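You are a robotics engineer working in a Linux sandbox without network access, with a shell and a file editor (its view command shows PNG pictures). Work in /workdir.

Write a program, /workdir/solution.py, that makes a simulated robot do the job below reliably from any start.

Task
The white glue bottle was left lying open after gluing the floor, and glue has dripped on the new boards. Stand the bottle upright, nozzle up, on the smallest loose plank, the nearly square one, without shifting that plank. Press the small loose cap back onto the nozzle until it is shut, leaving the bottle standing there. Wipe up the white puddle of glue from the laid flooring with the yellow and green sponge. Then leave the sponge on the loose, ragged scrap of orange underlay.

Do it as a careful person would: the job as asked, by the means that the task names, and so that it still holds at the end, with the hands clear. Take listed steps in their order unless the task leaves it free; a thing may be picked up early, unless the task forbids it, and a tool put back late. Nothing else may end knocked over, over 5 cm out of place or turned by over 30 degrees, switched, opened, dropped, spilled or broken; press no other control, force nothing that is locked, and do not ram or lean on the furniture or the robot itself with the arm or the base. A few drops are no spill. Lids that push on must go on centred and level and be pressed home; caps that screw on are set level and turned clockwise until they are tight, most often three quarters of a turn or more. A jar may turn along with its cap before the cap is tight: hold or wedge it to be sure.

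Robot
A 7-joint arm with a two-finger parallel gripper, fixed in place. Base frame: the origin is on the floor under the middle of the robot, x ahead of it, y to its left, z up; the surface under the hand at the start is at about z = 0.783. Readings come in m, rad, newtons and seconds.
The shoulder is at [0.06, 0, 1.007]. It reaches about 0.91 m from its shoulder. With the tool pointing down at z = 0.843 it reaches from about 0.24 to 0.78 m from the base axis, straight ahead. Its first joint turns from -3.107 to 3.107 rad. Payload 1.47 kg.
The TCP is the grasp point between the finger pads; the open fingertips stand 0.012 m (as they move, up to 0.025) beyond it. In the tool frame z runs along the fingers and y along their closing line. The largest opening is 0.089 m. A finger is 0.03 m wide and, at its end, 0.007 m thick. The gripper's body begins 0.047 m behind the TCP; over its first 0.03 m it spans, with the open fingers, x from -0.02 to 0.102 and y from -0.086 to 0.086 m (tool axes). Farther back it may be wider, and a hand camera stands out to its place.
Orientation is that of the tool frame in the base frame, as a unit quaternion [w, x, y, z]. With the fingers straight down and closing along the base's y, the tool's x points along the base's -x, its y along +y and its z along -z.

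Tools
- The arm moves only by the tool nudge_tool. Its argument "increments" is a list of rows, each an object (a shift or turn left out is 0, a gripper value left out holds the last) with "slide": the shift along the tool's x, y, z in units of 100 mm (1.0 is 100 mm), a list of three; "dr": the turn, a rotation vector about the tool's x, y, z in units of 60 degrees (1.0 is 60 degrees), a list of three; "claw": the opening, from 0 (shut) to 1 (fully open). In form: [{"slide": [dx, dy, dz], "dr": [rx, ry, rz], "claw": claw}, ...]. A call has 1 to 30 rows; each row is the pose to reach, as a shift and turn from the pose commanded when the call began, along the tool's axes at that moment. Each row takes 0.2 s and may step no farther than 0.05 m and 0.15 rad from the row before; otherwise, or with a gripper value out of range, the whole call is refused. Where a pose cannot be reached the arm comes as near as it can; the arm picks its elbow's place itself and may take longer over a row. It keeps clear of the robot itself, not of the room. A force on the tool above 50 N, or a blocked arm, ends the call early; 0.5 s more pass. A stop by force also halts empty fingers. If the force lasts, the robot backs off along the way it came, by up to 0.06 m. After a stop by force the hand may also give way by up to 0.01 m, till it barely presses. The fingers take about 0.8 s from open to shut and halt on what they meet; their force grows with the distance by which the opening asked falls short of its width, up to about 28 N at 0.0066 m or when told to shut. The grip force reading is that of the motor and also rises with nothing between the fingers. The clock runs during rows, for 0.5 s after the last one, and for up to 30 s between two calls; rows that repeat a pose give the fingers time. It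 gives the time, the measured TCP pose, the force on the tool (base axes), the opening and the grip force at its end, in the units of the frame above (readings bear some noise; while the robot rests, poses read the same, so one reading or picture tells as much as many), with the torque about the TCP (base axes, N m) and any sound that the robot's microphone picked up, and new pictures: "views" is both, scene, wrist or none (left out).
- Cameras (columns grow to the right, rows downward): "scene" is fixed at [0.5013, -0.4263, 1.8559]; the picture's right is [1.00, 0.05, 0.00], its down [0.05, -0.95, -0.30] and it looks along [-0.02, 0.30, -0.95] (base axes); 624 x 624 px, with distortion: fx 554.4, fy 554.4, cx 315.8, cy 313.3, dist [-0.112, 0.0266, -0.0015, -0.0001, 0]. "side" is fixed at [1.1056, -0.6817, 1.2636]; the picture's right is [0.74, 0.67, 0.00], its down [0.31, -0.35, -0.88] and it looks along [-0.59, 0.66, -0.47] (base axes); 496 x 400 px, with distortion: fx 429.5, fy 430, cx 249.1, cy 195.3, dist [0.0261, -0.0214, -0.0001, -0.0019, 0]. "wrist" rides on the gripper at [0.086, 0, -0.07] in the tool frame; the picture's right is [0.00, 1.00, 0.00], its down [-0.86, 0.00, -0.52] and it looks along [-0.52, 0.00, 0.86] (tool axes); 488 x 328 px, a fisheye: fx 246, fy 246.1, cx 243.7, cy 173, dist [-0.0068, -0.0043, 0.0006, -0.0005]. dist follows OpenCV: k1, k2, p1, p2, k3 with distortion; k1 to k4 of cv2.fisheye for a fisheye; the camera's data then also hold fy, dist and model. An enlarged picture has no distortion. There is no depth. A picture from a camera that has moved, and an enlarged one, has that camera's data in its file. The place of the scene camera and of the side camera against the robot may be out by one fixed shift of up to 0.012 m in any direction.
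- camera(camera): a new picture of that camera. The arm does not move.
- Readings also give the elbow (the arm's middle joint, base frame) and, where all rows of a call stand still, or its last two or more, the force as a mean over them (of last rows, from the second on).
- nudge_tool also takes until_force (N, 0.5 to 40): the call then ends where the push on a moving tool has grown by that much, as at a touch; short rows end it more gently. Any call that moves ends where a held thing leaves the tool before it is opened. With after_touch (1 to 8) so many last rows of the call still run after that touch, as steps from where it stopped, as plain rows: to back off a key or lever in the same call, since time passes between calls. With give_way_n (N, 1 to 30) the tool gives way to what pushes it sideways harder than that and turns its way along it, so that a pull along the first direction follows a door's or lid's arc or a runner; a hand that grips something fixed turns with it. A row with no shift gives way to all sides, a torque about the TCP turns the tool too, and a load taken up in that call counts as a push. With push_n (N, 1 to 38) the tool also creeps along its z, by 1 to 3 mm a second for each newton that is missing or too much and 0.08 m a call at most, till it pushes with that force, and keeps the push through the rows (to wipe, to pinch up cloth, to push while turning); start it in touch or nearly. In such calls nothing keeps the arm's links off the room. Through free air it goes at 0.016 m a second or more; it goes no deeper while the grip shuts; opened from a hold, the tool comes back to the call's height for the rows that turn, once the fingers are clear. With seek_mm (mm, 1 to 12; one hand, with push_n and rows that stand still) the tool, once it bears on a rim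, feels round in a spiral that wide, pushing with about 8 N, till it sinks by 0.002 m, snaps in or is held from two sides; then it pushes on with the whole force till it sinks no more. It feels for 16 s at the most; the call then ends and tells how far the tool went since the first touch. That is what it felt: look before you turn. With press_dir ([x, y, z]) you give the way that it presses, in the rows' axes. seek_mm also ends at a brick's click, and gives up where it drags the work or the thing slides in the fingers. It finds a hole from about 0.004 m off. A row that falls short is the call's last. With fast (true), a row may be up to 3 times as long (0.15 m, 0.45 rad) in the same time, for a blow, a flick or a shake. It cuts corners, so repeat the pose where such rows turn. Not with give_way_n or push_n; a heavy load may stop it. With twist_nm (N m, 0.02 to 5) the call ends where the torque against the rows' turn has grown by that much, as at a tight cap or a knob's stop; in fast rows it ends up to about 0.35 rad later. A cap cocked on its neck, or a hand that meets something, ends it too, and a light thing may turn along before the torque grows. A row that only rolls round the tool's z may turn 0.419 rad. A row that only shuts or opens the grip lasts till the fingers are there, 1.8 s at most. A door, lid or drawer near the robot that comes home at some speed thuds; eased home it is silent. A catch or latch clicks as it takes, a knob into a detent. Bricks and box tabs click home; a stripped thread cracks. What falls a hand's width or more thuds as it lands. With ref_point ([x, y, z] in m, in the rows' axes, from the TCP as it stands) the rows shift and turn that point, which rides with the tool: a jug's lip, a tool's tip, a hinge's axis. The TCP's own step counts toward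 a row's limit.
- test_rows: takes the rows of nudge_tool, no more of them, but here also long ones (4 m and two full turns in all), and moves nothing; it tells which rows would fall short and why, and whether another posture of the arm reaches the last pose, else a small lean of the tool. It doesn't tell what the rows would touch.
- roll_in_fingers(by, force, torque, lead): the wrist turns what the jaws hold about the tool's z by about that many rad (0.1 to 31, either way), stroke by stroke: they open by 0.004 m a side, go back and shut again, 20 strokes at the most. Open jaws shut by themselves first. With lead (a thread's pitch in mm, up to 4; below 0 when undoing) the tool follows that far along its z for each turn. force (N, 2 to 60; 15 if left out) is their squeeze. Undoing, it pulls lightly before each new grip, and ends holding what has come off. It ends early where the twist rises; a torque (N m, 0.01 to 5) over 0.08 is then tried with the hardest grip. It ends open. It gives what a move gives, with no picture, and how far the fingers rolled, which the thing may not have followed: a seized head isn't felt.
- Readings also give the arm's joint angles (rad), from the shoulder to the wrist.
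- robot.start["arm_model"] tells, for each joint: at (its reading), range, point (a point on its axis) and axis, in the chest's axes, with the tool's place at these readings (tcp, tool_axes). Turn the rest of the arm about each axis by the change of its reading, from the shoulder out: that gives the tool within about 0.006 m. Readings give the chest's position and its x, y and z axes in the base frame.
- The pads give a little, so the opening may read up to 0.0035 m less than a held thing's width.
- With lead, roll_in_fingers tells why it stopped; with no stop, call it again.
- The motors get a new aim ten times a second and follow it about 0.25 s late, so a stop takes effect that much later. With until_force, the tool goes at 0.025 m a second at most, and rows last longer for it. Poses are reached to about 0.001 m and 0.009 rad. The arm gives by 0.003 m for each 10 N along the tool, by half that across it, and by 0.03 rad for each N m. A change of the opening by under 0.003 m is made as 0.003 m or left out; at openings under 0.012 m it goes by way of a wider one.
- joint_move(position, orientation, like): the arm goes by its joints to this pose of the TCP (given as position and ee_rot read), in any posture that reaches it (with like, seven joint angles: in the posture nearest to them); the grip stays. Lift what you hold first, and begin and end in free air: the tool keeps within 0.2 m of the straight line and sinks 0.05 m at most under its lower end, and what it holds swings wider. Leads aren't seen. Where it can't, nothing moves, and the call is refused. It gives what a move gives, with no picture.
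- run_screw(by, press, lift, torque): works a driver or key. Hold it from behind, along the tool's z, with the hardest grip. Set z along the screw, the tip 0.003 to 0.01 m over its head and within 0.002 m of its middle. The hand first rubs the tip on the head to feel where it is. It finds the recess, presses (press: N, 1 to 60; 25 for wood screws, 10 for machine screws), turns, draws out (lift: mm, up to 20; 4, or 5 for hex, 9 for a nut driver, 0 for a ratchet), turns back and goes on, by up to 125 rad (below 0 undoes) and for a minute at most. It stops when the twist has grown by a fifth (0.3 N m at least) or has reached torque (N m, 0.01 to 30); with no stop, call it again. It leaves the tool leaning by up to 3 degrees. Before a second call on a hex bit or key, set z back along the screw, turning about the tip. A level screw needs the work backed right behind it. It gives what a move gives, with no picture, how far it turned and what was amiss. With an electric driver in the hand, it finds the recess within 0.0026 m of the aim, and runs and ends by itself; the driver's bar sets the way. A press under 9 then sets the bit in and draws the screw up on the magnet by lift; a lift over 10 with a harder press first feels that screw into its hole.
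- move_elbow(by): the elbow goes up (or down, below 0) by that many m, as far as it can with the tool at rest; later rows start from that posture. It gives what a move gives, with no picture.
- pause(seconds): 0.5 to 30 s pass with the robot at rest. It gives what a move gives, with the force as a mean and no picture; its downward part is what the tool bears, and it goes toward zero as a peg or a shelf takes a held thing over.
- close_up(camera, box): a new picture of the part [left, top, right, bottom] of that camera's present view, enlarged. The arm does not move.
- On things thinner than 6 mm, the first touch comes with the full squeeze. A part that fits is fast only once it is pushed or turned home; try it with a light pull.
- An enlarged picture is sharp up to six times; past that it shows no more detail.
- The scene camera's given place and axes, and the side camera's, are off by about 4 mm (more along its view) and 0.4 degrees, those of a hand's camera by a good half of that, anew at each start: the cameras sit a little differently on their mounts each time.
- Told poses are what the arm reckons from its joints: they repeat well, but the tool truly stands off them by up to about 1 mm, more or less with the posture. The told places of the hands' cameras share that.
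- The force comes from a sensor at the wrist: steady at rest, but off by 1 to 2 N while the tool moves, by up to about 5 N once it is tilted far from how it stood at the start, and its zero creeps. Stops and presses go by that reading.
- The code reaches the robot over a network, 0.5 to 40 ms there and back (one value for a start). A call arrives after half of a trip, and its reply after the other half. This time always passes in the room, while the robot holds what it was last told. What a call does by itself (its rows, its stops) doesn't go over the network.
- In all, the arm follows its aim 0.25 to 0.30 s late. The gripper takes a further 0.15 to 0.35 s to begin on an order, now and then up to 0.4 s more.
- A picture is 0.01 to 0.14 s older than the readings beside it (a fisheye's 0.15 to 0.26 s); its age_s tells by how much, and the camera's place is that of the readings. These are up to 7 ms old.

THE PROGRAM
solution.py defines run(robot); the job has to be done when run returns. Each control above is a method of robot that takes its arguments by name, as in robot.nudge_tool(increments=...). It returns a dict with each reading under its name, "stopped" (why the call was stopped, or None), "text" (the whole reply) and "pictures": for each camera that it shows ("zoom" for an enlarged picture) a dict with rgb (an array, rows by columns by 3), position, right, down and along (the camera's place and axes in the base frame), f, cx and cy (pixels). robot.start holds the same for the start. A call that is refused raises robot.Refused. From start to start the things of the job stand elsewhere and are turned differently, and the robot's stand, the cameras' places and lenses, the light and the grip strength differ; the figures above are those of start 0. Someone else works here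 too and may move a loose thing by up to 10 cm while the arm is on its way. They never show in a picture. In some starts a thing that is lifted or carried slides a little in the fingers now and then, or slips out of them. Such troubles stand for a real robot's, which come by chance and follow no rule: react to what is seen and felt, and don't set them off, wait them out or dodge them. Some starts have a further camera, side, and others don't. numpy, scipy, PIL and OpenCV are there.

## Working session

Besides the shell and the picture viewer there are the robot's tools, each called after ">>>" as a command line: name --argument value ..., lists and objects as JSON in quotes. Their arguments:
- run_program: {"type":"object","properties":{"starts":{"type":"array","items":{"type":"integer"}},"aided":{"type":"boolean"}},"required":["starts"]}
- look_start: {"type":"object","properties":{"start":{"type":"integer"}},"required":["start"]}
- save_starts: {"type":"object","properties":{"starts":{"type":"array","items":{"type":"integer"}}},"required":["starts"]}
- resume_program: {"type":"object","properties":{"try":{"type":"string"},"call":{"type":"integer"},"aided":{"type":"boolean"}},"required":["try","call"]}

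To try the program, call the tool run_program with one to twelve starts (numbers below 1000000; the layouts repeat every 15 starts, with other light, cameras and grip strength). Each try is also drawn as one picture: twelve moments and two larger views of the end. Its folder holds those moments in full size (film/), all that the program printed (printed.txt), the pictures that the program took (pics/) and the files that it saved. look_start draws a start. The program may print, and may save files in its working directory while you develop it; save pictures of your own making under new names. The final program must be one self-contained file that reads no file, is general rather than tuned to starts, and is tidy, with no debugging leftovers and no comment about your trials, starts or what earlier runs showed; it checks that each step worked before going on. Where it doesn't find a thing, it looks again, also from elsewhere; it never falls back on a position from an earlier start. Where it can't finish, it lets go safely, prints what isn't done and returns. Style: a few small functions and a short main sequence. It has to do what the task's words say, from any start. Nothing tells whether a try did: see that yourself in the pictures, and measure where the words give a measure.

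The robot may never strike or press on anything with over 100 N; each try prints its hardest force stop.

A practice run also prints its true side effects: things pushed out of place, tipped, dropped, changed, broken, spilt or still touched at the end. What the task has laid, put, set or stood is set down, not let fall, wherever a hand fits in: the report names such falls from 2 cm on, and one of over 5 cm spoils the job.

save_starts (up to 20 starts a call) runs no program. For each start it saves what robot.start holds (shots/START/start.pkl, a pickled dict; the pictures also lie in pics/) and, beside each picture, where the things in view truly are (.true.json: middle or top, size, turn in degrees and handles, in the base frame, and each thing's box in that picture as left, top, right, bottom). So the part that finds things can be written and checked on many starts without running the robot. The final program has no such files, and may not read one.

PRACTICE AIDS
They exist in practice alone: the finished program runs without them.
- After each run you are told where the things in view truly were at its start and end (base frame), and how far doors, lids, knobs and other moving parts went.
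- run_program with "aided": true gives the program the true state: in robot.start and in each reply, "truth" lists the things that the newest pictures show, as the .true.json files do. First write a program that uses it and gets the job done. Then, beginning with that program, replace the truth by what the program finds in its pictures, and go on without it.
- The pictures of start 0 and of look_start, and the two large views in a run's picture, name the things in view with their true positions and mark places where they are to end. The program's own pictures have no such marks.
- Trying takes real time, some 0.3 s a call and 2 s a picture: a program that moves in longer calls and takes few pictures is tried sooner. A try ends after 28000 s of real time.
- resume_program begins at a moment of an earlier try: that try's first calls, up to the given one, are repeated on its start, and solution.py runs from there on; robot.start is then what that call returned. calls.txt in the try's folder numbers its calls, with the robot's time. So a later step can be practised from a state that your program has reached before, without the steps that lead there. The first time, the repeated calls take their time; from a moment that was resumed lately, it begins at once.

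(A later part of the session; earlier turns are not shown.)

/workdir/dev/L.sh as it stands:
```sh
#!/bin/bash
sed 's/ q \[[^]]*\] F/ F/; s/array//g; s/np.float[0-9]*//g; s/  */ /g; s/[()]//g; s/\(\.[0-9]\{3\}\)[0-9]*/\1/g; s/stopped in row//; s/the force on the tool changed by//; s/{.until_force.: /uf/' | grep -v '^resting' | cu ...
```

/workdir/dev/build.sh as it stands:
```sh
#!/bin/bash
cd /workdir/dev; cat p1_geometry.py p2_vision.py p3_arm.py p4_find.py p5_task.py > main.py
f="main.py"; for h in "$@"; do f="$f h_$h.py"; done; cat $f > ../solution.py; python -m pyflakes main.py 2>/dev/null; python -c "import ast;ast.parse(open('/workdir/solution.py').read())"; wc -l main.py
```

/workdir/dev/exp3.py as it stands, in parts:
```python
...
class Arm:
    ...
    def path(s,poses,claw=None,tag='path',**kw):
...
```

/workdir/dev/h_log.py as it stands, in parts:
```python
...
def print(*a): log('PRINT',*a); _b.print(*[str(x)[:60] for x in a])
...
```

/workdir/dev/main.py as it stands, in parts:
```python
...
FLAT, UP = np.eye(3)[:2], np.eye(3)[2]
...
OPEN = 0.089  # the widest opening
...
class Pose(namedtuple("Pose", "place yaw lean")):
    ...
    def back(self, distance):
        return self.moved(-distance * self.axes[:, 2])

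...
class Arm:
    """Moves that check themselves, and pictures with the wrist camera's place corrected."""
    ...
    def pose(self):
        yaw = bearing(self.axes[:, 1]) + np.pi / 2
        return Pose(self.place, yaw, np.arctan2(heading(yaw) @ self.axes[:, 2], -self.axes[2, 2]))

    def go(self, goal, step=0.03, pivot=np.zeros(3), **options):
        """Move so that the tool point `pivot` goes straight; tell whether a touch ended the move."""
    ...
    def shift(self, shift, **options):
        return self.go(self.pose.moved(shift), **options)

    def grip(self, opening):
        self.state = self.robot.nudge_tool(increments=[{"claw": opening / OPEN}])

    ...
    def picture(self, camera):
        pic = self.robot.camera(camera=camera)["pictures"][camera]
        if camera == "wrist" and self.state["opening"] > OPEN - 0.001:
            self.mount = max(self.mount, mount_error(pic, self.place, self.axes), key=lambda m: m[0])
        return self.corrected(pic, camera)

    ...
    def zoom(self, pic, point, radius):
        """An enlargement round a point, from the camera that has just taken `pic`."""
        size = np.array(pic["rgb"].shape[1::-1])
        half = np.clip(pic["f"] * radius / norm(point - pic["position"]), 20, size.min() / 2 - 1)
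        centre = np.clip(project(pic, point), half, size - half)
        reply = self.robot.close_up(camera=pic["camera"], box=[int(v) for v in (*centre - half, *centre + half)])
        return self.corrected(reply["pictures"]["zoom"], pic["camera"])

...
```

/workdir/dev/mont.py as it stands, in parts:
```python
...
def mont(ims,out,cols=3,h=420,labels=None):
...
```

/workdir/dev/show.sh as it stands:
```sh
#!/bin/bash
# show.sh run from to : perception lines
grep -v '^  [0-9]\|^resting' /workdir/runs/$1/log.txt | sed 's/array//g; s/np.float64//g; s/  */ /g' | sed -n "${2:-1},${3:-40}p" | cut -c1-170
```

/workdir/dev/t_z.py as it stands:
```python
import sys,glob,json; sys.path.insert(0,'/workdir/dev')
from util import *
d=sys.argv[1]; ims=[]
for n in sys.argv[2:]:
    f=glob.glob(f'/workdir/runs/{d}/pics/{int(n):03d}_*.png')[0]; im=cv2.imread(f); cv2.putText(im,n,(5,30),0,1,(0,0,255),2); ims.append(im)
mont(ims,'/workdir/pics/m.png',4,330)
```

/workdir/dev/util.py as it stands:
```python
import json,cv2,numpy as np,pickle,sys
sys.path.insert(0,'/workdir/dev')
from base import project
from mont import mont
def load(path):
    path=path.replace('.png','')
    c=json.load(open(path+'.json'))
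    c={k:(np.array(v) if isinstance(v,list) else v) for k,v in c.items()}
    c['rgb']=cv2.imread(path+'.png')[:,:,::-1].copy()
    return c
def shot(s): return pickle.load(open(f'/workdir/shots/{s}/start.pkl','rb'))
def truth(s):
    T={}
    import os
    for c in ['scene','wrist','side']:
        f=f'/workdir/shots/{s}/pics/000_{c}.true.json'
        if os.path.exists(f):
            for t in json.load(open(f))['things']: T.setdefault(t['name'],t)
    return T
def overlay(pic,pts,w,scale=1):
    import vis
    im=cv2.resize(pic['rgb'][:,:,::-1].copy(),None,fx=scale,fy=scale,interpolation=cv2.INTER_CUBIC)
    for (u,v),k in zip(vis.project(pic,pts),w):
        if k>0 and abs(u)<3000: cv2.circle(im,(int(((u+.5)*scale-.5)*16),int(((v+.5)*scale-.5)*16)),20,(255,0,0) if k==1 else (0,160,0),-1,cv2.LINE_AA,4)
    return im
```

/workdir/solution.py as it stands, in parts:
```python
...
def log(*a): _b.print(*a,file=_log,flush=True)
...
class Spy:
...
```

View /workdir/pics/m.png

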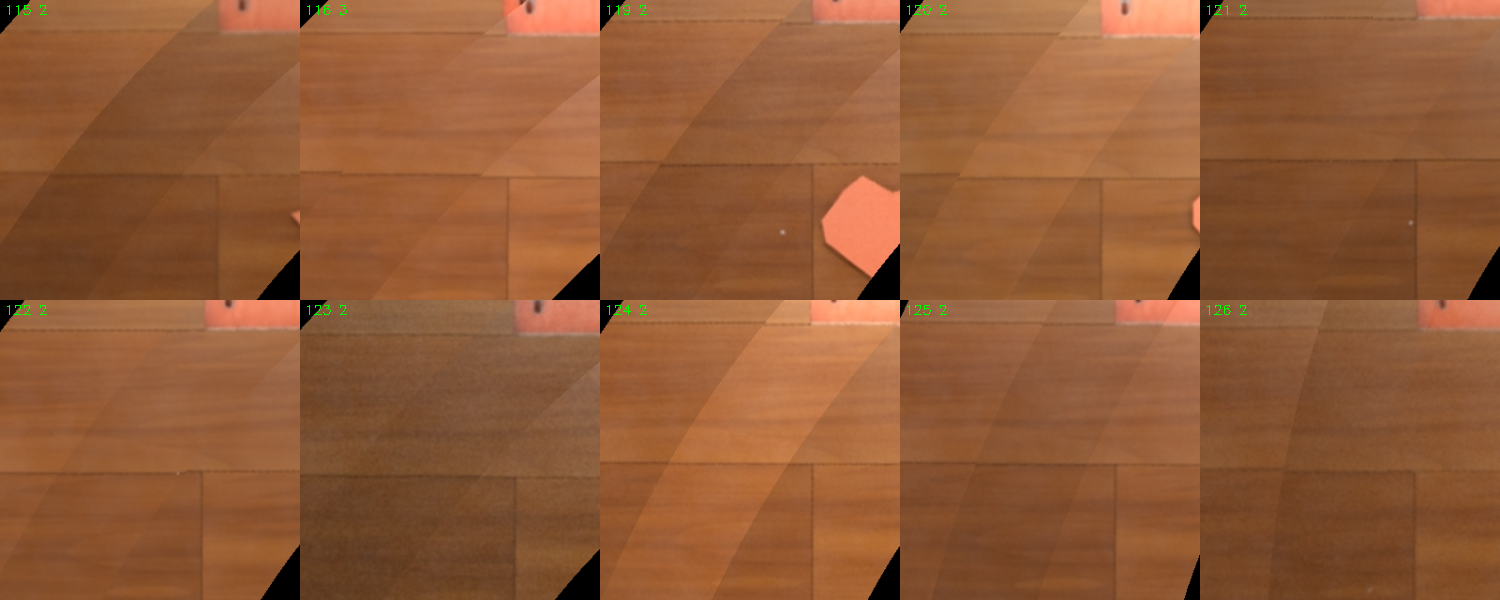

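>>> run_program --starts '[127,128,129,130,131,132,133,134,135,136,137,138]' --aided false

```text
start 127: the program ran to its end; ended at 358 s after 238 calls; force stops 0; side effects: none; picture: runs/018_start127/film.png
truly, at the start (base frame, m): floor glue bottle middle [0.8, 0.128, 0.813], turned -73.0 degrees; short plank middle [0.428, 0.087, 0.79], turned 0.0 degrees; sponge middle [0.478, -0.145, 0.814]; underlay scrap middle [0.707, -0.456, 0.799], turned -3.0 degrees; nozzle cap middle [0.63, -0.05, 0.796], turned -90.0 degrees
truly, at the end (base frame, m): floor glue bottle middle [0.427, 0.09, 0.917], turned 29.0 degrees; short plank middle [0.428, 0.087, 0.79], turned 0.0 degrees; sponge middle [0.698, -0.462, 0.817]; underlay scrap middle [0.705, -0.453, 0.799], turned -3.0 degrees; nozzle cap middle [0.427, 0.09, 1.028], turned -71.0 degrees
The job is done.
real 474s

start 128: the program ran to its end; ended at 694 s after 515 calls; force stops 0; side effects: none; picture: runs/018_start128/film.png
truly, at the start (base frame, m): floor glue bottle middle [0.75, 0.078, 0.813], turned -73.0 degrees; short plank middle [0.378, 0.037, 0.79], turned 0.0 degrees; sponge middle [0.434, -0.093, 0.814]; underlay scrap middle [0.701, -0.502, 0.799], turned 69.0 degrees; nozzle cap middle [0.58, -0.1, 0.796], turned -90.0 degrees
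truly, at the end (base frame, m): floor glue bottle middle [0.382, 0.04, 0.917], turned 21.0 degrees; short plank middle [0.378, 0.037, 0.79], turned 0.0 degrees; sponge middle [0.709, -0.525, 0.814]; underlay scrap middle [0.698, -0.499, 0.791], turned 70.0 degrees; nozzle cap middle [0.382, 0.04, 1.028], turned -73.0 degrees; full plank middle [0.705, 0.292, 0.82], turned -82.0 degrees; full plank middle [0.701, 0.283, 0.805], turned -83.0 degrees; full plank middle [0.697, 0.274, 0.79], turned -84.0 degrees
Looking again: the fingers lost their hold
Looking again: the scrap is nowhere to be seen
Looking again: the scrap is nowhere to be seen
Looking again: the scrap is nowhere to be seen
Looking again: the scrap is nowhere to be seen
Not done: leaving the sponge on the scrap
real 760s

start 129: the program ran to its end; ended at 376 s after 239 calls; force stops 0; side effects: none; picture: runs/018_start129/film.png
truly, at the start (base frame, m): floor glue bottle middle [0.75, 0.428, 0.813], turned -73.0 degrees; short plank middle [0.378, 0.387, 0.79], turned 0.0 degrees; sponge middle [0.361, 0.233, 0.814]; underlay scrap middle [0.772, -0.169, 0.799], turned -161.0 degrees; nozzle cap middle [0.58, 0.25, 0.796], turned -90.0 degrees
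truly, at the end (base frame, m): floor glue bottle middle [0.38, 0.39, 0.917], turned -126.0 degrees; short plank middle [0.378, 0.387, 0.79], turned 0.0 degrees; sponge middle [0.792, -0.166, 0.817]; underlay scrap middle [0.771, -0.168, 0.799], turned -161.0 degrees; nozzle cap middle [0.38, 0.39, 1.028], turned -62.0 degrees
The job is done.
real 510s

start 130: the program ran to its end; ended at 392 s after 270 calls; force stops 0; side effects: none; picture: runs/018_start130/film.png
truly, at the start (base frame, m): floor glue bottle middle [0.7, 0.128, 0.813], turned -73.0 degrees; short plank middle [0.328, 0.087, 0.79], turned 0.0 degrees; sponge middle [0.251, -0.057, 0.814]; underlay scrap middle [0.621, -0.417, 0.799], turned 175.0 degrees; full plank middle [0.655, 0.342, 0.82], turned -82.0 degrees; full plank middle [0.651, 0.333, 0.805], turned -83.0 degrees; full plank middle [0.647, 0.324, 0.79], turned -84.0 degrees; nozzle cap middle [0.53, -0.05, 0.796], turned -90.0 degrees
truly, at the end (base frame, m): floor glue bottle middle [0.329, 0.091, 0.917], turned 33.0 degrees; short plank middle [0.328, 0.087, 0.79], turned 0.0 degrees; sponge middle [0.639, -0.419, 0.817]; underlay scrap middle [0.621, -0.416, 0.799], turned 175.0 degrees; nozzle cap middle [0.329, 0.091, 1.028], turned -65.0 degrees
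The job is done.
real 572s

start 131: the program ran to its end; ended at 355 s after 238 calls; force stops 0; side effects: none; picture: runs/018_start131/film.png
truly, at the start (base frame, m): floor glue bottle middle [0.7, 0.078, 0.813], turned -73.0 degrees; short plank middle [0.328, 0.037, 0.79], turned 0.0 degrees; sponge middle [0.337, -0.115, 0.814]; underlay scrap middle [0.57, -0.579, 0.799], turned -101.0 degrees; nozzle cap middle [0.53, -0.1, 0.796], turned -90.0 degrees
truly, at the end (base frame, m): floor glue bottle middle [0.329, 0.04, 0.917], turned 24.0 degrees; short plank middle [0.328, 0.037, 0.79], turned 0.0 degrees; sponge middle [0.579, -0.567, 0.817]; underlay scrap middle [0.568, -0.578, 0.799], turned -101.0 degrees; nozzle cap middle [0.329, 0.04, 1.028], turned -63.0 degrees
The job is done.
real 473s

start 132: the program ran to its end; ended at 425 s after 288 calls; force stops 0; side effects: none; picture: runs/018_start132/film.png
truly, at the start (base frame, m): floor glue bottle middle [0.75, 0.078, 0.813], turned -73.0 degrees; short plank middle [0.378, 0.037, 0.79], turned 0.0 degrees; sponge middle [0.335, -0.092, 0.814]; underlay scrap middle [0.607, -0.456, 0.799], turned -6.0 degrees; nozzle cap middle [0.58, -0.1, 0.796], turned -90.0 degrees
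truly, at the end (base frame, m): floor glue bottle middle [0.378, 0.041, 0.917], turned 22.0 degrees; short plank middle [0.378, 0.037, 0.79], turned 0.0 degrees; sponge middle [0.595, -0.458, 0.817]; underlay scrap middle [0.607, -0.456, 0.799], turned -6.0 degrees; nozzle cap middle [0.378, 0.041, 1.028], turned -70.0 degrees
The job is done.
real 597s

start 133: the program ran to its end; ended at 251 s after 189 calls; force stops 0; side effects: sponge was laid on the spill, not wiped over it; picture: runs/018_start133/film.png
truly, at the start (base frame, m): floor glue bottle middle [0.75, 0.078, 0.813], turned -73.0 degrees; short plank middle [0.378, 0.037, 0.79], turned 0.0 degrees; sponge middle [0.38, -0.146, 0.814]; underlay scrap middle [0.663, -0.438, 0.799], turned 173.0 degrees; nozzle cap middle [0.58, -0.1, 0.796], turned -90.0 degrees
truly, at the end (base frame, m): floor glue bottle middle [0.641, -0.304, 0.829], turned -23.0 degrees; short plank middle [0.378, 0.037, 0.79], turned 0.0 degrees; sponge middle [0.38, -0.146, 0.814]; underlay scrap middle [0.663, -0.438, 0.798], turned 173.0 degrees; nozzle cap middle [0.58, -0.1, 0.796], turned -90.0 degrees
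Looking again: the plank is not where it was seen
Looking again: the plank is not where it was seen
Looking again: the plank is not where it was seen
Looking again: the plank is not where it was seen
Looking again: the plank is not where it was seen
Looking again: the plank is not where it was seen
Looking again: the plank is not where it was seen
Looking again: the plank is not where it was seen
Not done: standing the bottle on the plank; shutting the cap; wiping u
real 320s

start 134: the program ran to its end; ended at 362 s after 238 calls; force stops 0; side effects: none; picture: runs/018_start134/film.png
truly, at the start (base frame, m): floor glue bottle middle [0.8, 0.078, 0.813], turned -73.0 degrees; short plank middle [0.428, 0.037, 0.79], turned 0.0 degrees; sponge middle [0.342, -0.304, 0.814]; underlay scrap middle [0.667, -0.448, 0.799], turned 9.0 degrees
truly, at the end (base frame, m): floor glue bottle middle [0.43, 0.039, 0.917], turned 21.0 degrees; short plank middle [0.428, 0.037, 0.79], turned 0.0 degrees; sponge middle [0.655, -0.455, 0.817]; underlay scrap middle [0.666, -0.448, 0.799], turned 9.0 degrees; nozzle cap middle [0.43, 0.039, 1.028], turned -67.0 degrees
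The job is done.
real 488s

start 135: the program ran to its end; ended at 359 s after 255 calls; force stops 0; side effects: none; picture: runs/018_start135/film.png
truly, at the start (base frame, m): floor glue bottle middle [0.7, 0.178, 0.813], turned -73.0 degrees; short plank middle [0.328, 0.137, 0.79], turned 0.0 degrees; sponge middle [0.258, -0.026, 0.814]; underlay scrap middle [0.645, -0.337, 0.799], turned -2.0 degrees; nozzle cap middle [0.53, 0.0, 0.796], turned -90.0 degrees
truly, at the end (base frame, m): floor glue bottle middle [0.331, 0.137, 0.917], turned -149.0 degrees; short plank middle [0.328, 0.137, 0.79], turned 0.0 degrees; sponge middle [0.635, -0.341, 0.817]; underlay scrap middle [0.645, -0.337, 0.799], turned -2.0 degrees; nozzle cap middle [0.331, 0.137, 1.028], turned -63.0 degrees
The job is done.
real 509s

start 136: the program ran to its end; ended at 405 s after 273 calls; force stops 0; side effects: none; picture: runs/018_start136/film.png
truly, at the start (base frame, m): floor glue bottle middle [0.75, 0.178, 0.813], turned -73.0 degrees; short plank middle [0.378, 0.137, 0.79], turned 0.0 degrees; sponge middle [0.383, -0.022, 0.814]; underlay scrap middle [0.605, -0.461, 0.799], turned 61.0 degrees; nozzle cap middle [0.58, 0.0, 0.796], turned -90.0 degrees
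truly, at the end (base frame, m): floor glue bottle middle [0.382, 0.139, 0.917], turned -153.0 degrees; short plank middle [0.378, 0.137, 0.79], turned 0.0 degrees; sponge middle [0.596, -0.475, 0.817]; underlay scrap middle [0.604, -0.46, 0.799], turned 60.0 degrees; nozzle cap middle [0.382, 0.139, 1.028], turned -67.0 degrees
The job is done.
real 601s

start 137: the program ran to its end; ended at 384 s after 261 calls; force stops 0; side effects: none; picture: runs/018_start137/film.png
truly, at the start (base frame, m): floor glue bottle middle [0.75, 0.128, 0.813], turned -73.0 degrees; short plank middle [0.378, 0.087, 0.79], turned 0.0 degrees; sponge middle [0.403, -0.135, 0.814]; underlay scrap middle [0.706, -0.488, 0.799], turned -46.0 degrees; nozzle cap middle [0.58, -0.05, 0.796], turned -90.0 degrees
truly, at the end (base frame, m): floor glue bottle middle [0.378, 0.091, 0.917], turned -160.0 degrees; short plank middle [0.378, 0.087, 0.79], turned 0.0 degrees; sponge middle [0.699, -0.489, 0.817]; underlay scrap middle [0.705, -0.488, 0.799], turned -46.0 degrees; nozzle cap middle [0.378, 0.091, 1.028], turned -68.0 degrees
The job is done.
real 555s

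start 138: the program ran to its end; ended at 379 s after 265 calls; force stops 0; side effects: none; picture: runs/018_start138/film.png
truly, at the start (base frame, m): floor glue bottle middle [0.7, 0.128, 0.813], turned -73.0 degrees; short plank middle [0.328, 0.087, 0.79], turned 0.0 degrees; sponge middle [0.347, -0.067, 0.814]; underlay scrap middle [0.559, -0.489, 0.799], turned -107.0 degrees; nozzle cap middle [0.53, -0.05, 0.796], turned -90.0 degrees
truly, at the end (base frame, m): floor glue bottle middle [0.33, 0.087, 0.917], turned -157.0 degrees; short plank middle [0.328, 0.088, 0.79], turned 0.0 degrees; sponge middle [0.564, -0.473, 0.817]; underlay scrap middle [0.559, -0.489, 0.799], turned -107.0 degrees; nozzle cap middle [0.33, 0.087, 1.028], turned -66.0 degrees
The job is done.
real 562s
```

```bash
cd /workdir; dev/show.sh 018_start133 1 26 | dev/L.sh; echo; dev/show.sh 018_start128 20 75 | dev/L.sh 110
```

```text
puddle_in [5s] 1.0, [ 0.414, -0.333, 0.798 ], -1.347 
plank_in [7s] 0.95, [0.374 , 0.034, 0.798 ], 0.0 
plank_in [20s] 0.96, [0.374, 0.034, 0.798], 0.0 
bottle_in [24s] 0.66, [0.633, 0.040, 0.813], [0.958, 0.286, 0. ] 
bottle_near [31s] 0.56, [0.641, 0.045, 0.813], [ 0.955 , 0.296, -0. ] 
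cap_in [45s] 0.72, [ 0.579, -0.100, 0.783 ], [0., 0., 1.] 
free_spot [46s] 0.11, [ 0.593 , -0.416 , 0.813], [0.386, 0.922, 0. ] 
bottle_near [55s] 0.67, [0.634, 0.043, 0.813], [0.956, 0.291 , 0.000] 
plank_in [70s] 0.95, [0.374 , 0.032, 0.798 ], 0.0 
plank_in [80s] 0.95, [0.374 , 0.032, 0.798 ], 0.0 
bottle_in [83s] 0.69, [ 0.591, -0.417, 0.828], [0.390, 0.920, 0. ] 
bottle_near [86s] 0.67, [ 0.598, -0.416, 0.828], [ 0.389, 0.921 , -0.001] 
plank_in [90s] 0.38, [0.511 , 0.415, 0.798 ], -0.754 
CONFIRM FAILS plank Patchscore=0.378, middle=[0.511 , 0.415, 0.798 ], yaw=-0.754
PRINT Looking again: the plank is not where it was seen
plank_in [96s] 0.96, [0.374 , 0.033, 0.798 ], 0.0 
plank_in [104s] 0.95, [0.374 , 0.033, 0.798 ], 0.0 
bottle_in [107s] 0.69, [ 0.591, -0.417, 0.828], [0.389, 0.921, 0. ] 
bottle_near [112s] 0.68, [ 0.595, -0.414, 0.828], [ 0.389, 0.921, -0.001] 
plank_in [118s] 0.33, [ 0.202, -0.556, 0.798 ], 1.563 
CONFIRM FAILS plank Patchscore=0.329, middle=[ 0.202, -0.556, 0.798 ], yaw=1.563
PRINT Looking again: the plank is not where it was seen
plank_in [125s] 0.96, [0.374 , 0.032, 0.798 ], 0.0 
plank_in [140s] 0.95, [0.373, 0.032, 0.798 ], 0.0 
bottle_in [144s] 0.68, [ 0.591, -0.417, 0.828], [0.389, 0.921 , 0. ] 
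bottle_near [150s] 0.67, [ 0.598, -0.414, 0.828], [ 0.387, 0.921, -0.000] 

neck_near [147s] 0.59, [0.380, 0.040, 0.798 ], [0., 0., 1.] 
cap_on [148s] 0.22, [0.381, 0.040, 1.010], [0., 0., 1.] 
cap_in [246s] 0.59, [ 0.581, -0.103, 0.783 ], [0., 0., 1.] 
cap_in [254s] 0.69, [ 0.578, -0.1 , 0.783 ], [0., 0., 1.] 
cap_in_hand [260s] 0.51, [-0.000, 0.000, 0.035 ], [ 0.009, 0.011, -0.999] 
PRINT Looking again: the fingers lost their hold
plank_in [267s] 0.82, [0.375, 0.037 , 0.798 ], 0.0 
plank_in [275s] 0.82, [0.375, 0.037 , 0.798 ], 0.0 
bottle_in [286s] 0.52, [0.379, 0.039, 0.798 ], [0., 0., 1.] 
neck_near [291s] 0.6, [0.380, 0.040, 0.798 ], [0., 0., 1.] 
cap_on [293s] 0.21, [0.382 , 0.040, 1.010], [0., 0., 1.] 
cap_in [329s] 0.54, [ 0.473, -0.025, 0.783 ], [0., 0., 1.] 
cap_in [336s] 0.69, [ 0.472 , -0.021, 0.783 ], [0., 0., 1.] 
cap_in_hand [346s] 0.5, [0.004, 0.000, 0.036], [-0.298, -0.027 , -0.954] 
neck_near [350s] 0.62, [0.380, 0.040, 0.798 ], [0., 0., 1.] 
cap_in_hand [351s] 0.56, [0.004, 0.000, 0.036], [-0.284, -0.052, -0.957] 
plank_in [360s] 0.83, [0.377, 0.037, 0.798], 0.0 
plank_in [365s] 0.83, [0.377, 0.037, 0.798], 0.0 
bottle_in [372s] 0.51, [0.381, 0.039, 0.798 ], [0., 0., 1.] 
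neck_near [377s] 0.53, [0.382 , 0.040, 0.798 ], [0., 0., 1.] 
cap_on [378s] 0.59, [0.381, 0.040, 1.014], [0., 0., 1.] 
sponge_in [382s] 0.98, [ 0.432, -0.096, 0.828 ], 1.570 
scrap_in [385s] 0.91, [ 0.701 , -0.525, 0.798 ], 0.453 
scrap_in [390s] 0.92, [ 0.701 , -0.516, 0.798 ], 0.436 
sponge_in [395s] 0.96, [ 0.433, -0.092, 0.828 ], 1.570 
glue_left [415s] 940 
glue_left [579s] 0 
plank_in [594s] 0.85, [0.377 , 0.035, 0.798 ], 0.0 
plank_in [598s] 0.85, [0.377 , 0.035, 0.798 ], 0.0 
bottle_in [604s] 0.48, [0.381, 0.039, 0.798 ], [0., 0., 1.] 
neck_near [608s] 0.54, [0.381, 0.040, 0.798 ], [0., 0., 1.] 
cap_on [609s] 0.6, [0.381, 0.04 , 1.014], [0., 0., 1.] 
sponge_in [612s] 0.95, [ 0.712, -0.532 , 0.828 ], -0.698 
scrap_in [614s] 0.53, [ 0.589 , -0.160, 0.798 ], -0.023 
scrap_in [618s] 0.53, [ 0.59 , -0.160, 0.798 ], -0.019 
scrap_in [621s] 0.59, [ 0.605 , -0.141, 0.798 ], 0.0 
scrap_in [624s] 0.47, [ 0.520, -0.101, 0.798 ], -1.349 
scrap_in [627s] 0.55, [ 0.602, -0.158, 0.798 ], -3.482e-18 
scrap_in [630s] 0.55, [ 0.608, -0.147, 0.798 ], -0.037 
scrap_in [633s] 0.58, [0.445, 0.138, 0.798 ], 0.047 
PRINT Looking again: the scrap is nowhere to be seen
plank_in [637s] 0.85, [0.377 , 0.035, 0.798 ], 0.0 
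plank_in [641s] 0.85, [0.377 , 0.035, 0.798 ], 0.0 
bottle_in [647s] 0.49, [0.381, 0.039, 0.798 ], [0., 0., 1.] 
neck_near [650s] 0.54, [0.381, 0.040, 0.798 ], [0., 0., 1.] 
cap_on [651s] 0.6, [0.381 , 0.040, 1.014], [0., 0., 1.] 
sponge_in [654s] 0.95, [ 0.712, -0.532 , 0.828 ], -0.698 
scrap_in [656s] 0.52, [ 0.589, -0.160, 0.798 ], -0.023 
scrap_in [660s] 0.53, [ 0.589, -0.160, 0.798 ], -0.022 
scrap_in [663s] 0.6, [ 0.602, -0.139, 0.798 ], 0.0 
scrap_in [666s] 0.48, [ 0.518 , -0.097, 0.798 ], -1.361 
scrap_in [669s] 0.56, [ 0.602, -0.156, 0.798 ], -0.021 
scrap_in [671s] 0.55, [ 0.612, -0.151, 0.798 ], -0.008 
scrap_in [674s] 0.58, [0.445 , 0.137, 0.798 ], 0.051 
PRINT Looking again: the scrap is nowhere to be seen
plank_in [678s] 0.85, [0.377 , 0.035, 0.798 ], 0.0 
```

View /workdir/runs/018_start133/film.png

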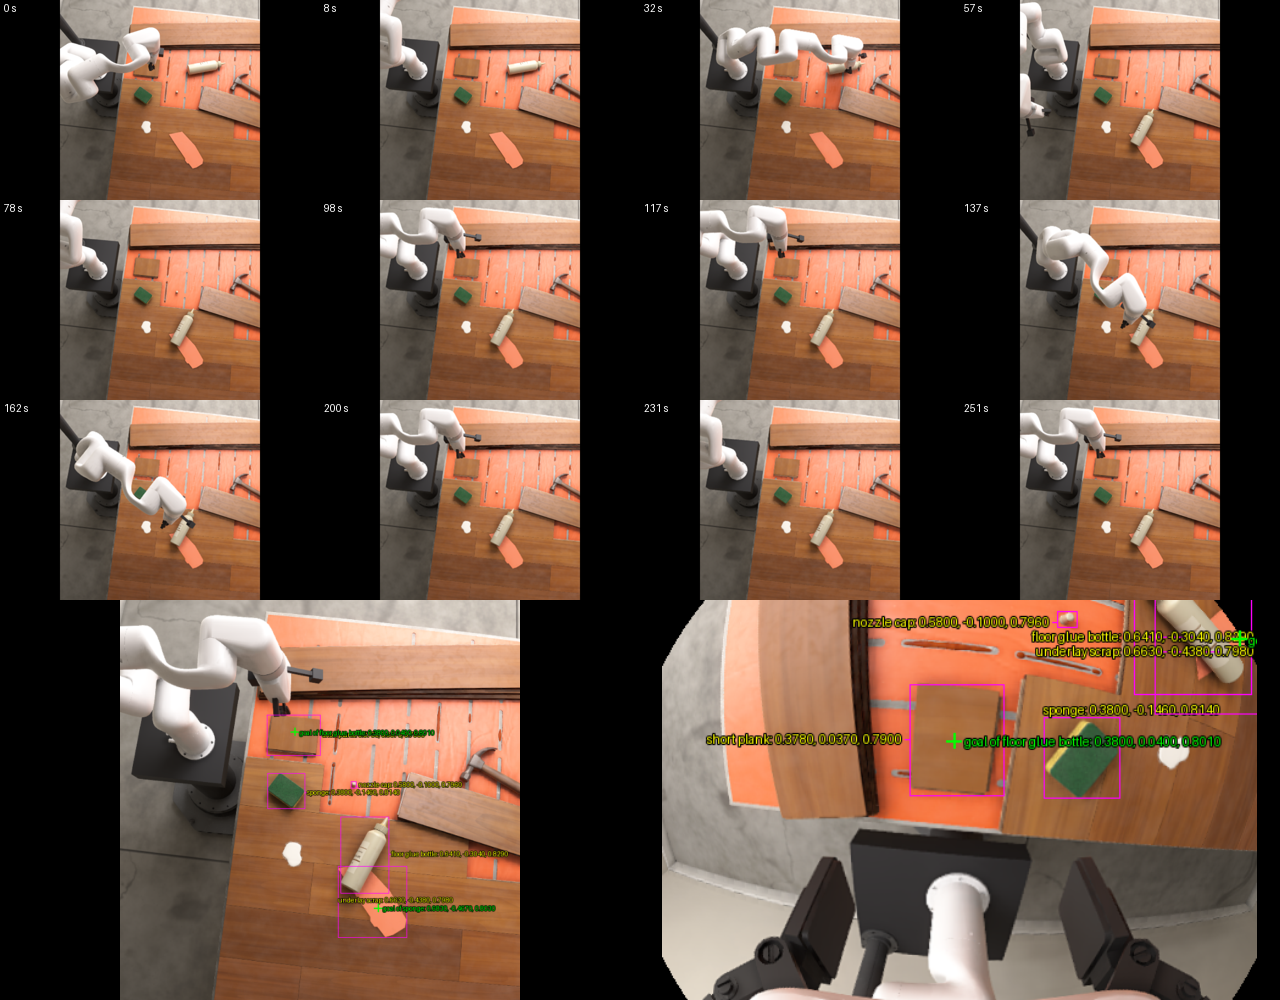

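```bash
cd /workdir; ls runs/018_start133/pics | grep wrist.png | head -8 | tr '\n' ' '; ls runs/018_start128/pics | grep 'png' | sed -n '100,175p' | tr '\n' ' '; grep -n -A14 "glue_left.* 0" runs/018_start128/log.txt | dev/L.sh 150
```

```text
000_wrist.png 015_wrist.png 021_wrist.png 032_wrist.png 056_wrist.png 062_wrist.png 078_wrist.png 084_wrist.png 312_wrist.png 314_wrist.png 316_wrist.png 318_wrist.png 329_scene.png 330_scene.png 331_zoom.png 332_zoom.png 333_zoom.png 334_zoom.png 339_wrist.png 340_wrist.png 341_zoom.png 342_wrist.png 343_zoom.png 348_scene.png 349_scene.png 354_scene.png 359_wrist.png 364_wrist.png 369_wrist.png 374_wrist.png 380_wrist.png 387_scene.png 388_scene.png 389_zoom.png 390_zoom.png 391_zoom.png 392_zoom.png 397_wrist.png 398_wrist.png 399_zoom.png 400_wrist.png 401_zoom.png 406_scene.png 407_scene.png 412_scene.png 417_wrist.png 422_wrist.png 427_wrist.png 432_wrist.png 438_wrist.png 445_scene.png 446_scene.png 447_zoom.png 448_zoom.png 449_zoom.png 450_zoom.png 455_wrist.png 456_wrist.png 457_zoom.png 458_wrist.png 459_zoom.png 464_scene.png 465_scene.png 470_scene.png 475_wrist.png 480_wrist.png 485_wrist.png 490_wrist.png 496_wrist.png 503_scene.png 504_scene.png 505_zoom.png 506_zoom.png 507_zoom.png 508_zoom.png 513_wrist.png 514_wrist.png 515_zoom.png 516_wrist.png 517_zoom.png 522_scene.png 523_scene.png 528_scene.png 533_wrist.png 269:glue_left [579s] 0 
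270- 281 nudge 416.6 [0.573, -0.413, 1.077] F [-0.9, -0.5, 0.2] 0.047 5.2 
271- 283 nudge 419.7 [0.693, -0.509, 0.886] F [-0.3, -0.2, 0.1] 0.047 5.5 
272- 284 nudge 421.3 [0.693, -0.510, 0.885] F [-0.4, -0.4, 0.2] 0.047 4.5 
273- 285 nudge 424.3 [0.694, -0.511, 0.847] F [-0.1, -0.4, 1.9] 0.048 5.4 uf4}  13: the force on the tool changed b 
274- 286 nudge 425.9 [0.693, -0.511, 0.846] F [-0.5, -0.3, 0.1] 0.088 0.2 
275- 287 nudge 427.4 [0.654, -0.483, 0.934] F [-0.4, -0.1, 0.4] 0.088 0.0 
276- 288 nudge 429.5 [0.615, -0.452, 1.129] F [-0.5, -0.8, 0.6] 0.088 0.0 
277- 289 nudge 431.2 [0.499, -0.357, 1.130] F [0.0, -0.2, 0.3] 0.088 0.1 
278- 290 joint 433.2 [0.116, -0.324, 1.130] F [-0.3, -0.3, 0.3] 0.088 0.0 
279- 291 nudge 434.0 [0.116, -0.325, 1.130] F [-0.2, -0.3, 0.6] 0.088 0.1 
280-plank_in [594s] 0.85, [0.377 , 0.035, 0.798 ], 0.0 
281-plank_in [598s] 0.85, [0.377 , 0.035, 0.798 ], 0.0 
282-resting [600s] 0.48, [0.381, 0.039, 0.798 ], [0., 0., 1.] 
283-resting [602s] 0.43, [ 0.210, -0.011, 0.813], [0.009, 1. , 0. ] 
```

View /workdir/runs/018_start128/film.png

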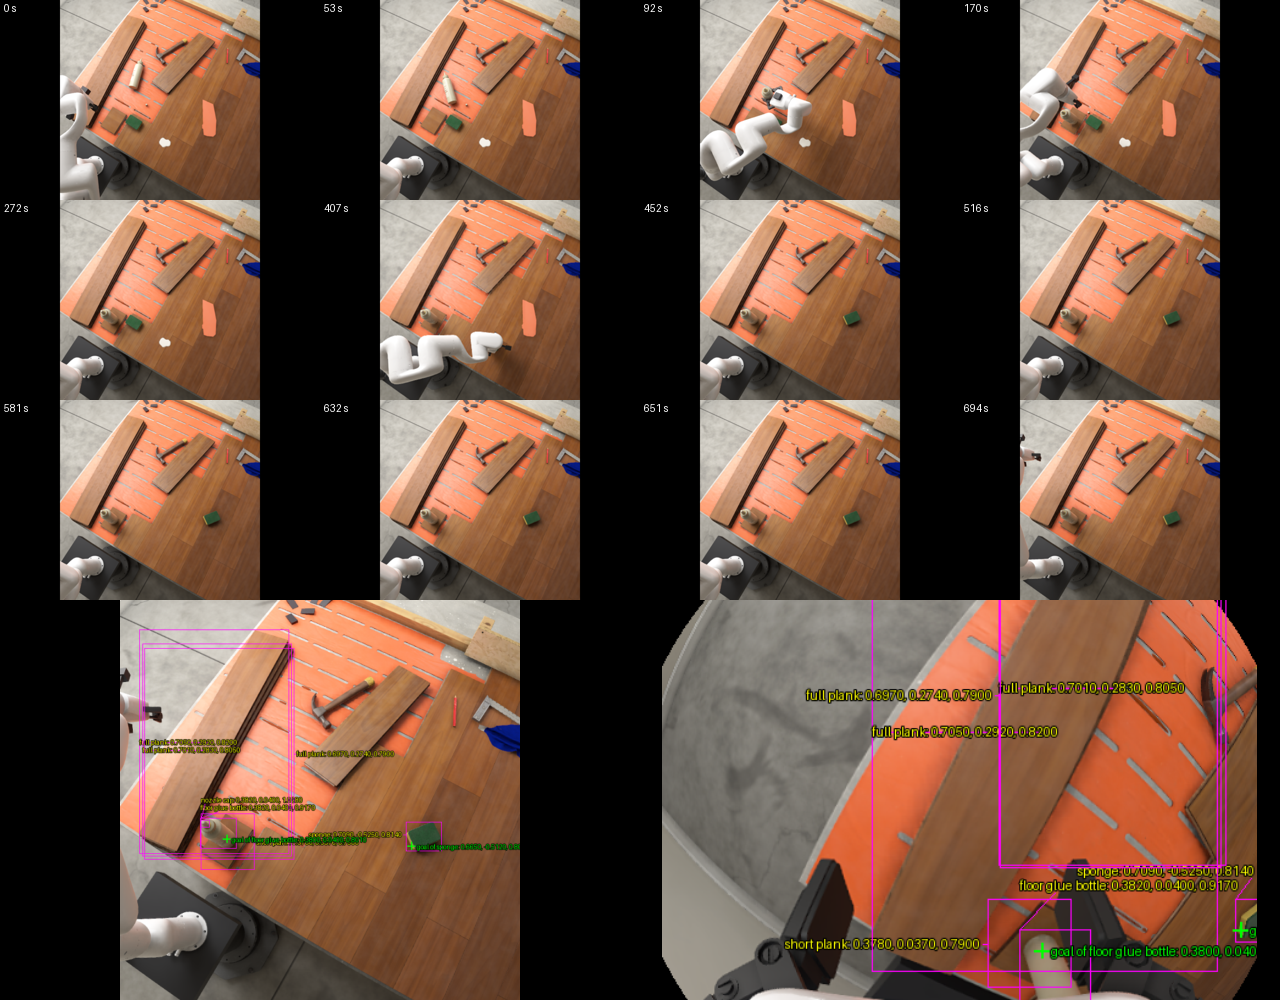

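```bash
cd /workdir; sed -n '283,288p' runs/018_start128/calls.txt | cut -c1-150; grep -n " 284 nudge\| 283 nudge" runs/018_start128/log.txt | cut -c1-170; cp solution.py /tmp/sol_keep.py
cat > dev/h_x.py <<'E'
def run(robot):
    r=Spy(robot); arm=Arm(r); p=np.array([.701,-.51,.8])
    def see(t):
        arm.zoom(arm.picture('scene'),p,.15); log(t,T.get('underlay scrap',{}).get('centre'),T.get('sponge',{}).get('centre'),T.get('sponge',{}).get('tilt'))
    see('above'); log(arm.pose)
    arm.shift(-.055*UP,step=.004,until_force=4); see('touch')
    arm.grip(OPEN); see('open')
    arm.go(arm.pose.back(.1)); see('back')
E
dev/build.sh log x
cat > dev/t_x.py <<'E'
import sys,time,glob,re; sys.path.insert(0,'/workdir/dev')
from util import load,shot,truth,overlay,mont
exec(open('/workdir/dev/main.py').read())
def Z(d,n): return load(glob.glob(f'/workdir/runs/{d}/pics/{n:03d}_*.png')[0])
ims=[]
for d,n in [('018_start133',62),('018_start133',21),('018_start133',8),('018_start131',21)]:
    try: pic=Z(d,n)
    except: continue
    r,g,b=np.moveaxis(cv2.GaussianBlur(pic['rgb'].astype(np.float32),(0,0),.7)+1,-1,0)
    o=(r-2*g+b>.09*r+16); ims+=[pic['rgb'][:,:,::-1].copy(),np.dstack([o*0,o*100,o*255]).astype(np.uint8)]
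mont(ims,'/workdir/pics/m.png',4,260)
E
python dev/t_x.py
```

```text
283 419.7 s nudge_tool
284 421.3 s nudge_tool
285 424.3 s nudge_tool
286 425.9 s nudge_tool
287 427.4 s nudge_tool
288 429.5 s nudge_tool
271:  283 nudge 419.7 [0.6935, -0.5097, 0.886] q [-0.5, 1.1, -0.3, 0.9, 0.4, 0.8, -0.2] F [-0.3, -0.2, 0.1] 0.0477 5.5   
272:  284 nudge 421.3 [0.6935, -0.5109, 0.8859] q [-0.6, 1.1, -0.3, 0.8, 0.4, 0.8, -0.2] F [-0.4, -0.4, 0.2] 0.0477 4.5   
962 main.py
```

View /workdir/pics/m.png

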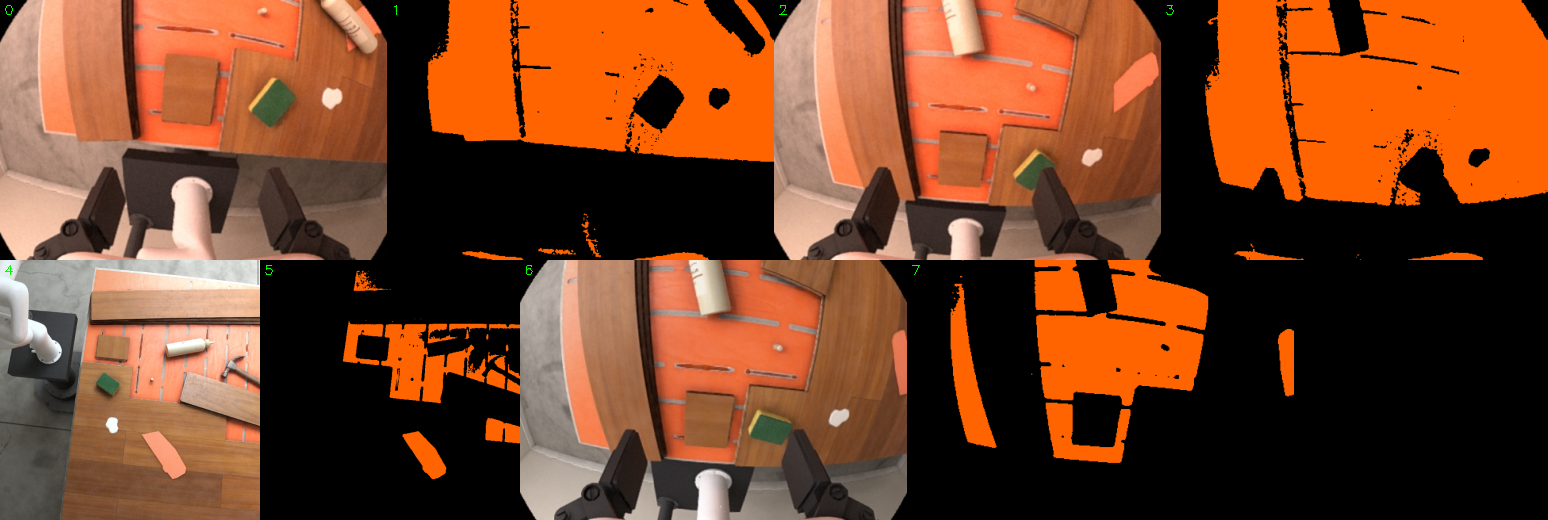

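```bash
cd /workdir; cat > dev/t_wb.py <<'E'
import sys,glob,re,cv2,numpy as np
np.set_printoptions(precision=2,suppress=True,linewidth=200)
def grey(rgb):
    px=cv2.blur(rgb,(5,5))[::3,::3].reshape(-1,3).astype(float)
    px=px[(px.min(1)>60)&(px.max(1)<240)]
    px=px/px[:,1:2]
    gain=np.ones(3)
    for w in (.25,.15,.1):
        sel=np.all(abs(px/gain-1)<w,1); gain=np.median(px[sel],0)
    return gain,sel.sum()
def modes(rgb):
    r,g,b=cv2.blur(rgb.astype(np.float32),(3,3)).reshape(-1,3).T+1
    k=(g<.8*r)&(r>70)&(b<g*1.05); r,g,b=r[k],g[k],b[k]
    v=(r-2*g+b-16)/r; t=np.median(v)
    t=(np.percentile(v,10)+np.percentile(v,95))/2
    for _ in range(10): t=(np.median(v[v<t])+np.median(v[v>t]))/2
    return np.median(v[v<t]),np.percentile(v[v<t],90),np.percentile(v[v>t],10),np.median(v[v>t])
seen={}
for f in glob.glob('/workdir/shots/*/pics/000_scene.png')+glob.glob('/workdir/runs/01*/pics/000_scene.png'):
    seen[int(re.findall(r'(\d+)/pics',f)[0])]=f
for cam in ('scene','wrist'):
    R=[]
    for s,f in sorted(seen.items()):
        rgb=cv2.imread(f.replace('scene',cam))[:,:,::-1]; g,n=grey(rgb)
        R.append([s,g[0],g[2],n,*modes(rgb),*modes(rgb/g)])
    R=np.array(R); print(cam,len(R),'cols: rg bg n | wood50 wood90 or10 or50 | same after'); print(np.percentile(R[:,1:],[0,5,50,95,100],axis=0))
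    print(R[R[:,0]==133]); print(R[np.argsort(R[:,8])[[0,1,-2,-1]]])
E
python dev/t_wb.py
```

```text
scene 94 cols: rg bg n | wood50 wood90 or10 or50 | same after
[[    0.92     0.84  3814.      -0.1     -0.07     0.07     0.14    -0.04    -0.01     0.07     0.11]
 [    1.       0.89  6961.      -0.03     0.       0.09     0.15    -0.02     0.       0.08     0.14]
 [    1.05     0.94 12971.5      0.01     0.04     0.12     0.19    -0.01     0.02     0.1      0.17]
 [    1.12     1.   16639.95     0.05     0.08     0.16     0.22     0.01     0.04     0.15     0.21]
 [    1.14     1.01 18433.       0.07     0.1      0.2      0.26     0.02     0.05     0.15     0.21]]
[[  133.       0.99     0.97 12791.      -0.01     0.02     0.09     0.16     0.01     0.04     0.11     0.18]]
[[  121.       1.03     0.93 14359.      -0.04    -0.02     0.09     0.17    -0.04    -0.01     0.1      0.17]
 [  115.       1.07     0.92  7631.      -0.01     0.02     0.11     0.19    -0.04    -0.01     0.09     0.16]
 [   52.       1.06     0.95 14119.       0.05     0.07     0.13     0.18     0.01     0.04     0.09     0.15]
 [   34.       1.04     1.   12964.       0.05     0.08     0.14     0.21     0.02     0.05     0.11     0.18]]
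wrist 94 cols: rg bg n | wood50 wood90 or10 or50 | same after
[[   0.98    0.87  338.     -0.2    -0.15   -0.01    0.02   -0.05   -0.02   -0.01    0.01]
 [   1.01    0.89  644.65   -0.04   -0.      0.05    0.07   -0.03    0.      0.07    0.12]
 [   1.05    0.94 1872.      0.01    0.04    0.12    0.18   -0.01    0.02    0.1     0.17]
 [   1.1     0.99 4105.55    0.04    0.07    0.16    0.23    0.      0.04    0.14    0.21]
 [   1.26    1.03 5111.      0.13    0.15    0.22    0.26    0.01    0.06    0.16    0.22]]
[[ 133.      1.26    0.87 1366.      0.13    0.15    0.22    0.26   -0.04    0.01    0.07    0.12]]
[[ 115.      1.1     0.87  817.     -0.01    0.02    0.1     0.17   -0.05   -0.02    0.08    0.14]
 [ 133.      1.26    0.87 1366.      0.13    0.15    0.22    0.26   -0.04    0.01    0.07    0.12]
 [ 129.      1.04    0.91 1130.      0.      0.03    0.08    0.14    0.01    0.04    0.09    0.14]
 [  35.      1.03    0.96  725.      0.02    0.05    0.09    0.15    0.01    0.04    0.08    0.13]]
```

>>> resume_program --try "018_start128" --call 284 --aided true

```text
start 128: the program ran to its end; ended at 426 s after 11 calls; force stops 0; side effects: none; picture: runs/019_start128/film.png
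truly, at the start (base frame, m): floor glue bottle middle [0.75, 0.078, 0.813], turned -73.0 degrees; short plank middle [0.378, 0.037, 0.79], turned 0.0 degrees; sponge middle [0.434, -0.093, 0.814]; underlay scrap middle [0.701, -0.502, 0.799], turned 69.0 degrees; nozzle cap middle [0.58, -0.1, 0.796], turned -90.0 degrees
truly, at the end (base frame, m): floor glue bottle middle [0.382, 0.04, 0.917], turned 21.0 degrees; short plank middle [0.378, 0.037, 0.79], turned 0.0 degrees; sponge middle [0.711, -0.524, 0.814]; underlay scrap middle [0.698, -0.499, 0.791], turned 70.0 degrees
```

```bash
cd /workdir; cat runs/019_start128/log.txt | dev/L.sh 170; ls runs/019_start128/pics | grep png | tr '\n' ' '; python dev/t_z.py 019_start128 $(ls runs/019_start128/pics | grep zoom.png | cut -c1-3)
```

```text
above [0.701, -0.502, 0.799] [0.704, -0.518, 0.862] None
Poseplace=[ 0.694 , -0.511, 0.883], yaw=-0.610, lean=0.504
 3 nudge 422.3 [0.694, -0.511, 0.846] F [0.2, -0.7, 2.2] 0.048 6.2 uf4}  12: the force on the tool changed b 
touch [0.698, -0.499, 0.791] [0.704, -0.518, 0.827] None
 6 nudge 424.0 [0.693, -0.511, 0.846] F [-0.4, -0.5, 0.1] 0.088 0.2 
open [0.698, -0.499, 0.791] [0.711, -0.524, 0.814] None
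 9 nudge 425.5 [0.654, -0.483, 0.933] F [-0.4, -0.3, 0.3] 0.088 0.0 
back [0.698, -0.499, 0.791] [0.711, -0.524, 0.814] None
327_scene.png 328_zoom.png 330_scene.png 331_zoom.png 333_scene.png 334_zoom.png 336_scene.png 337_zoom.png 
```

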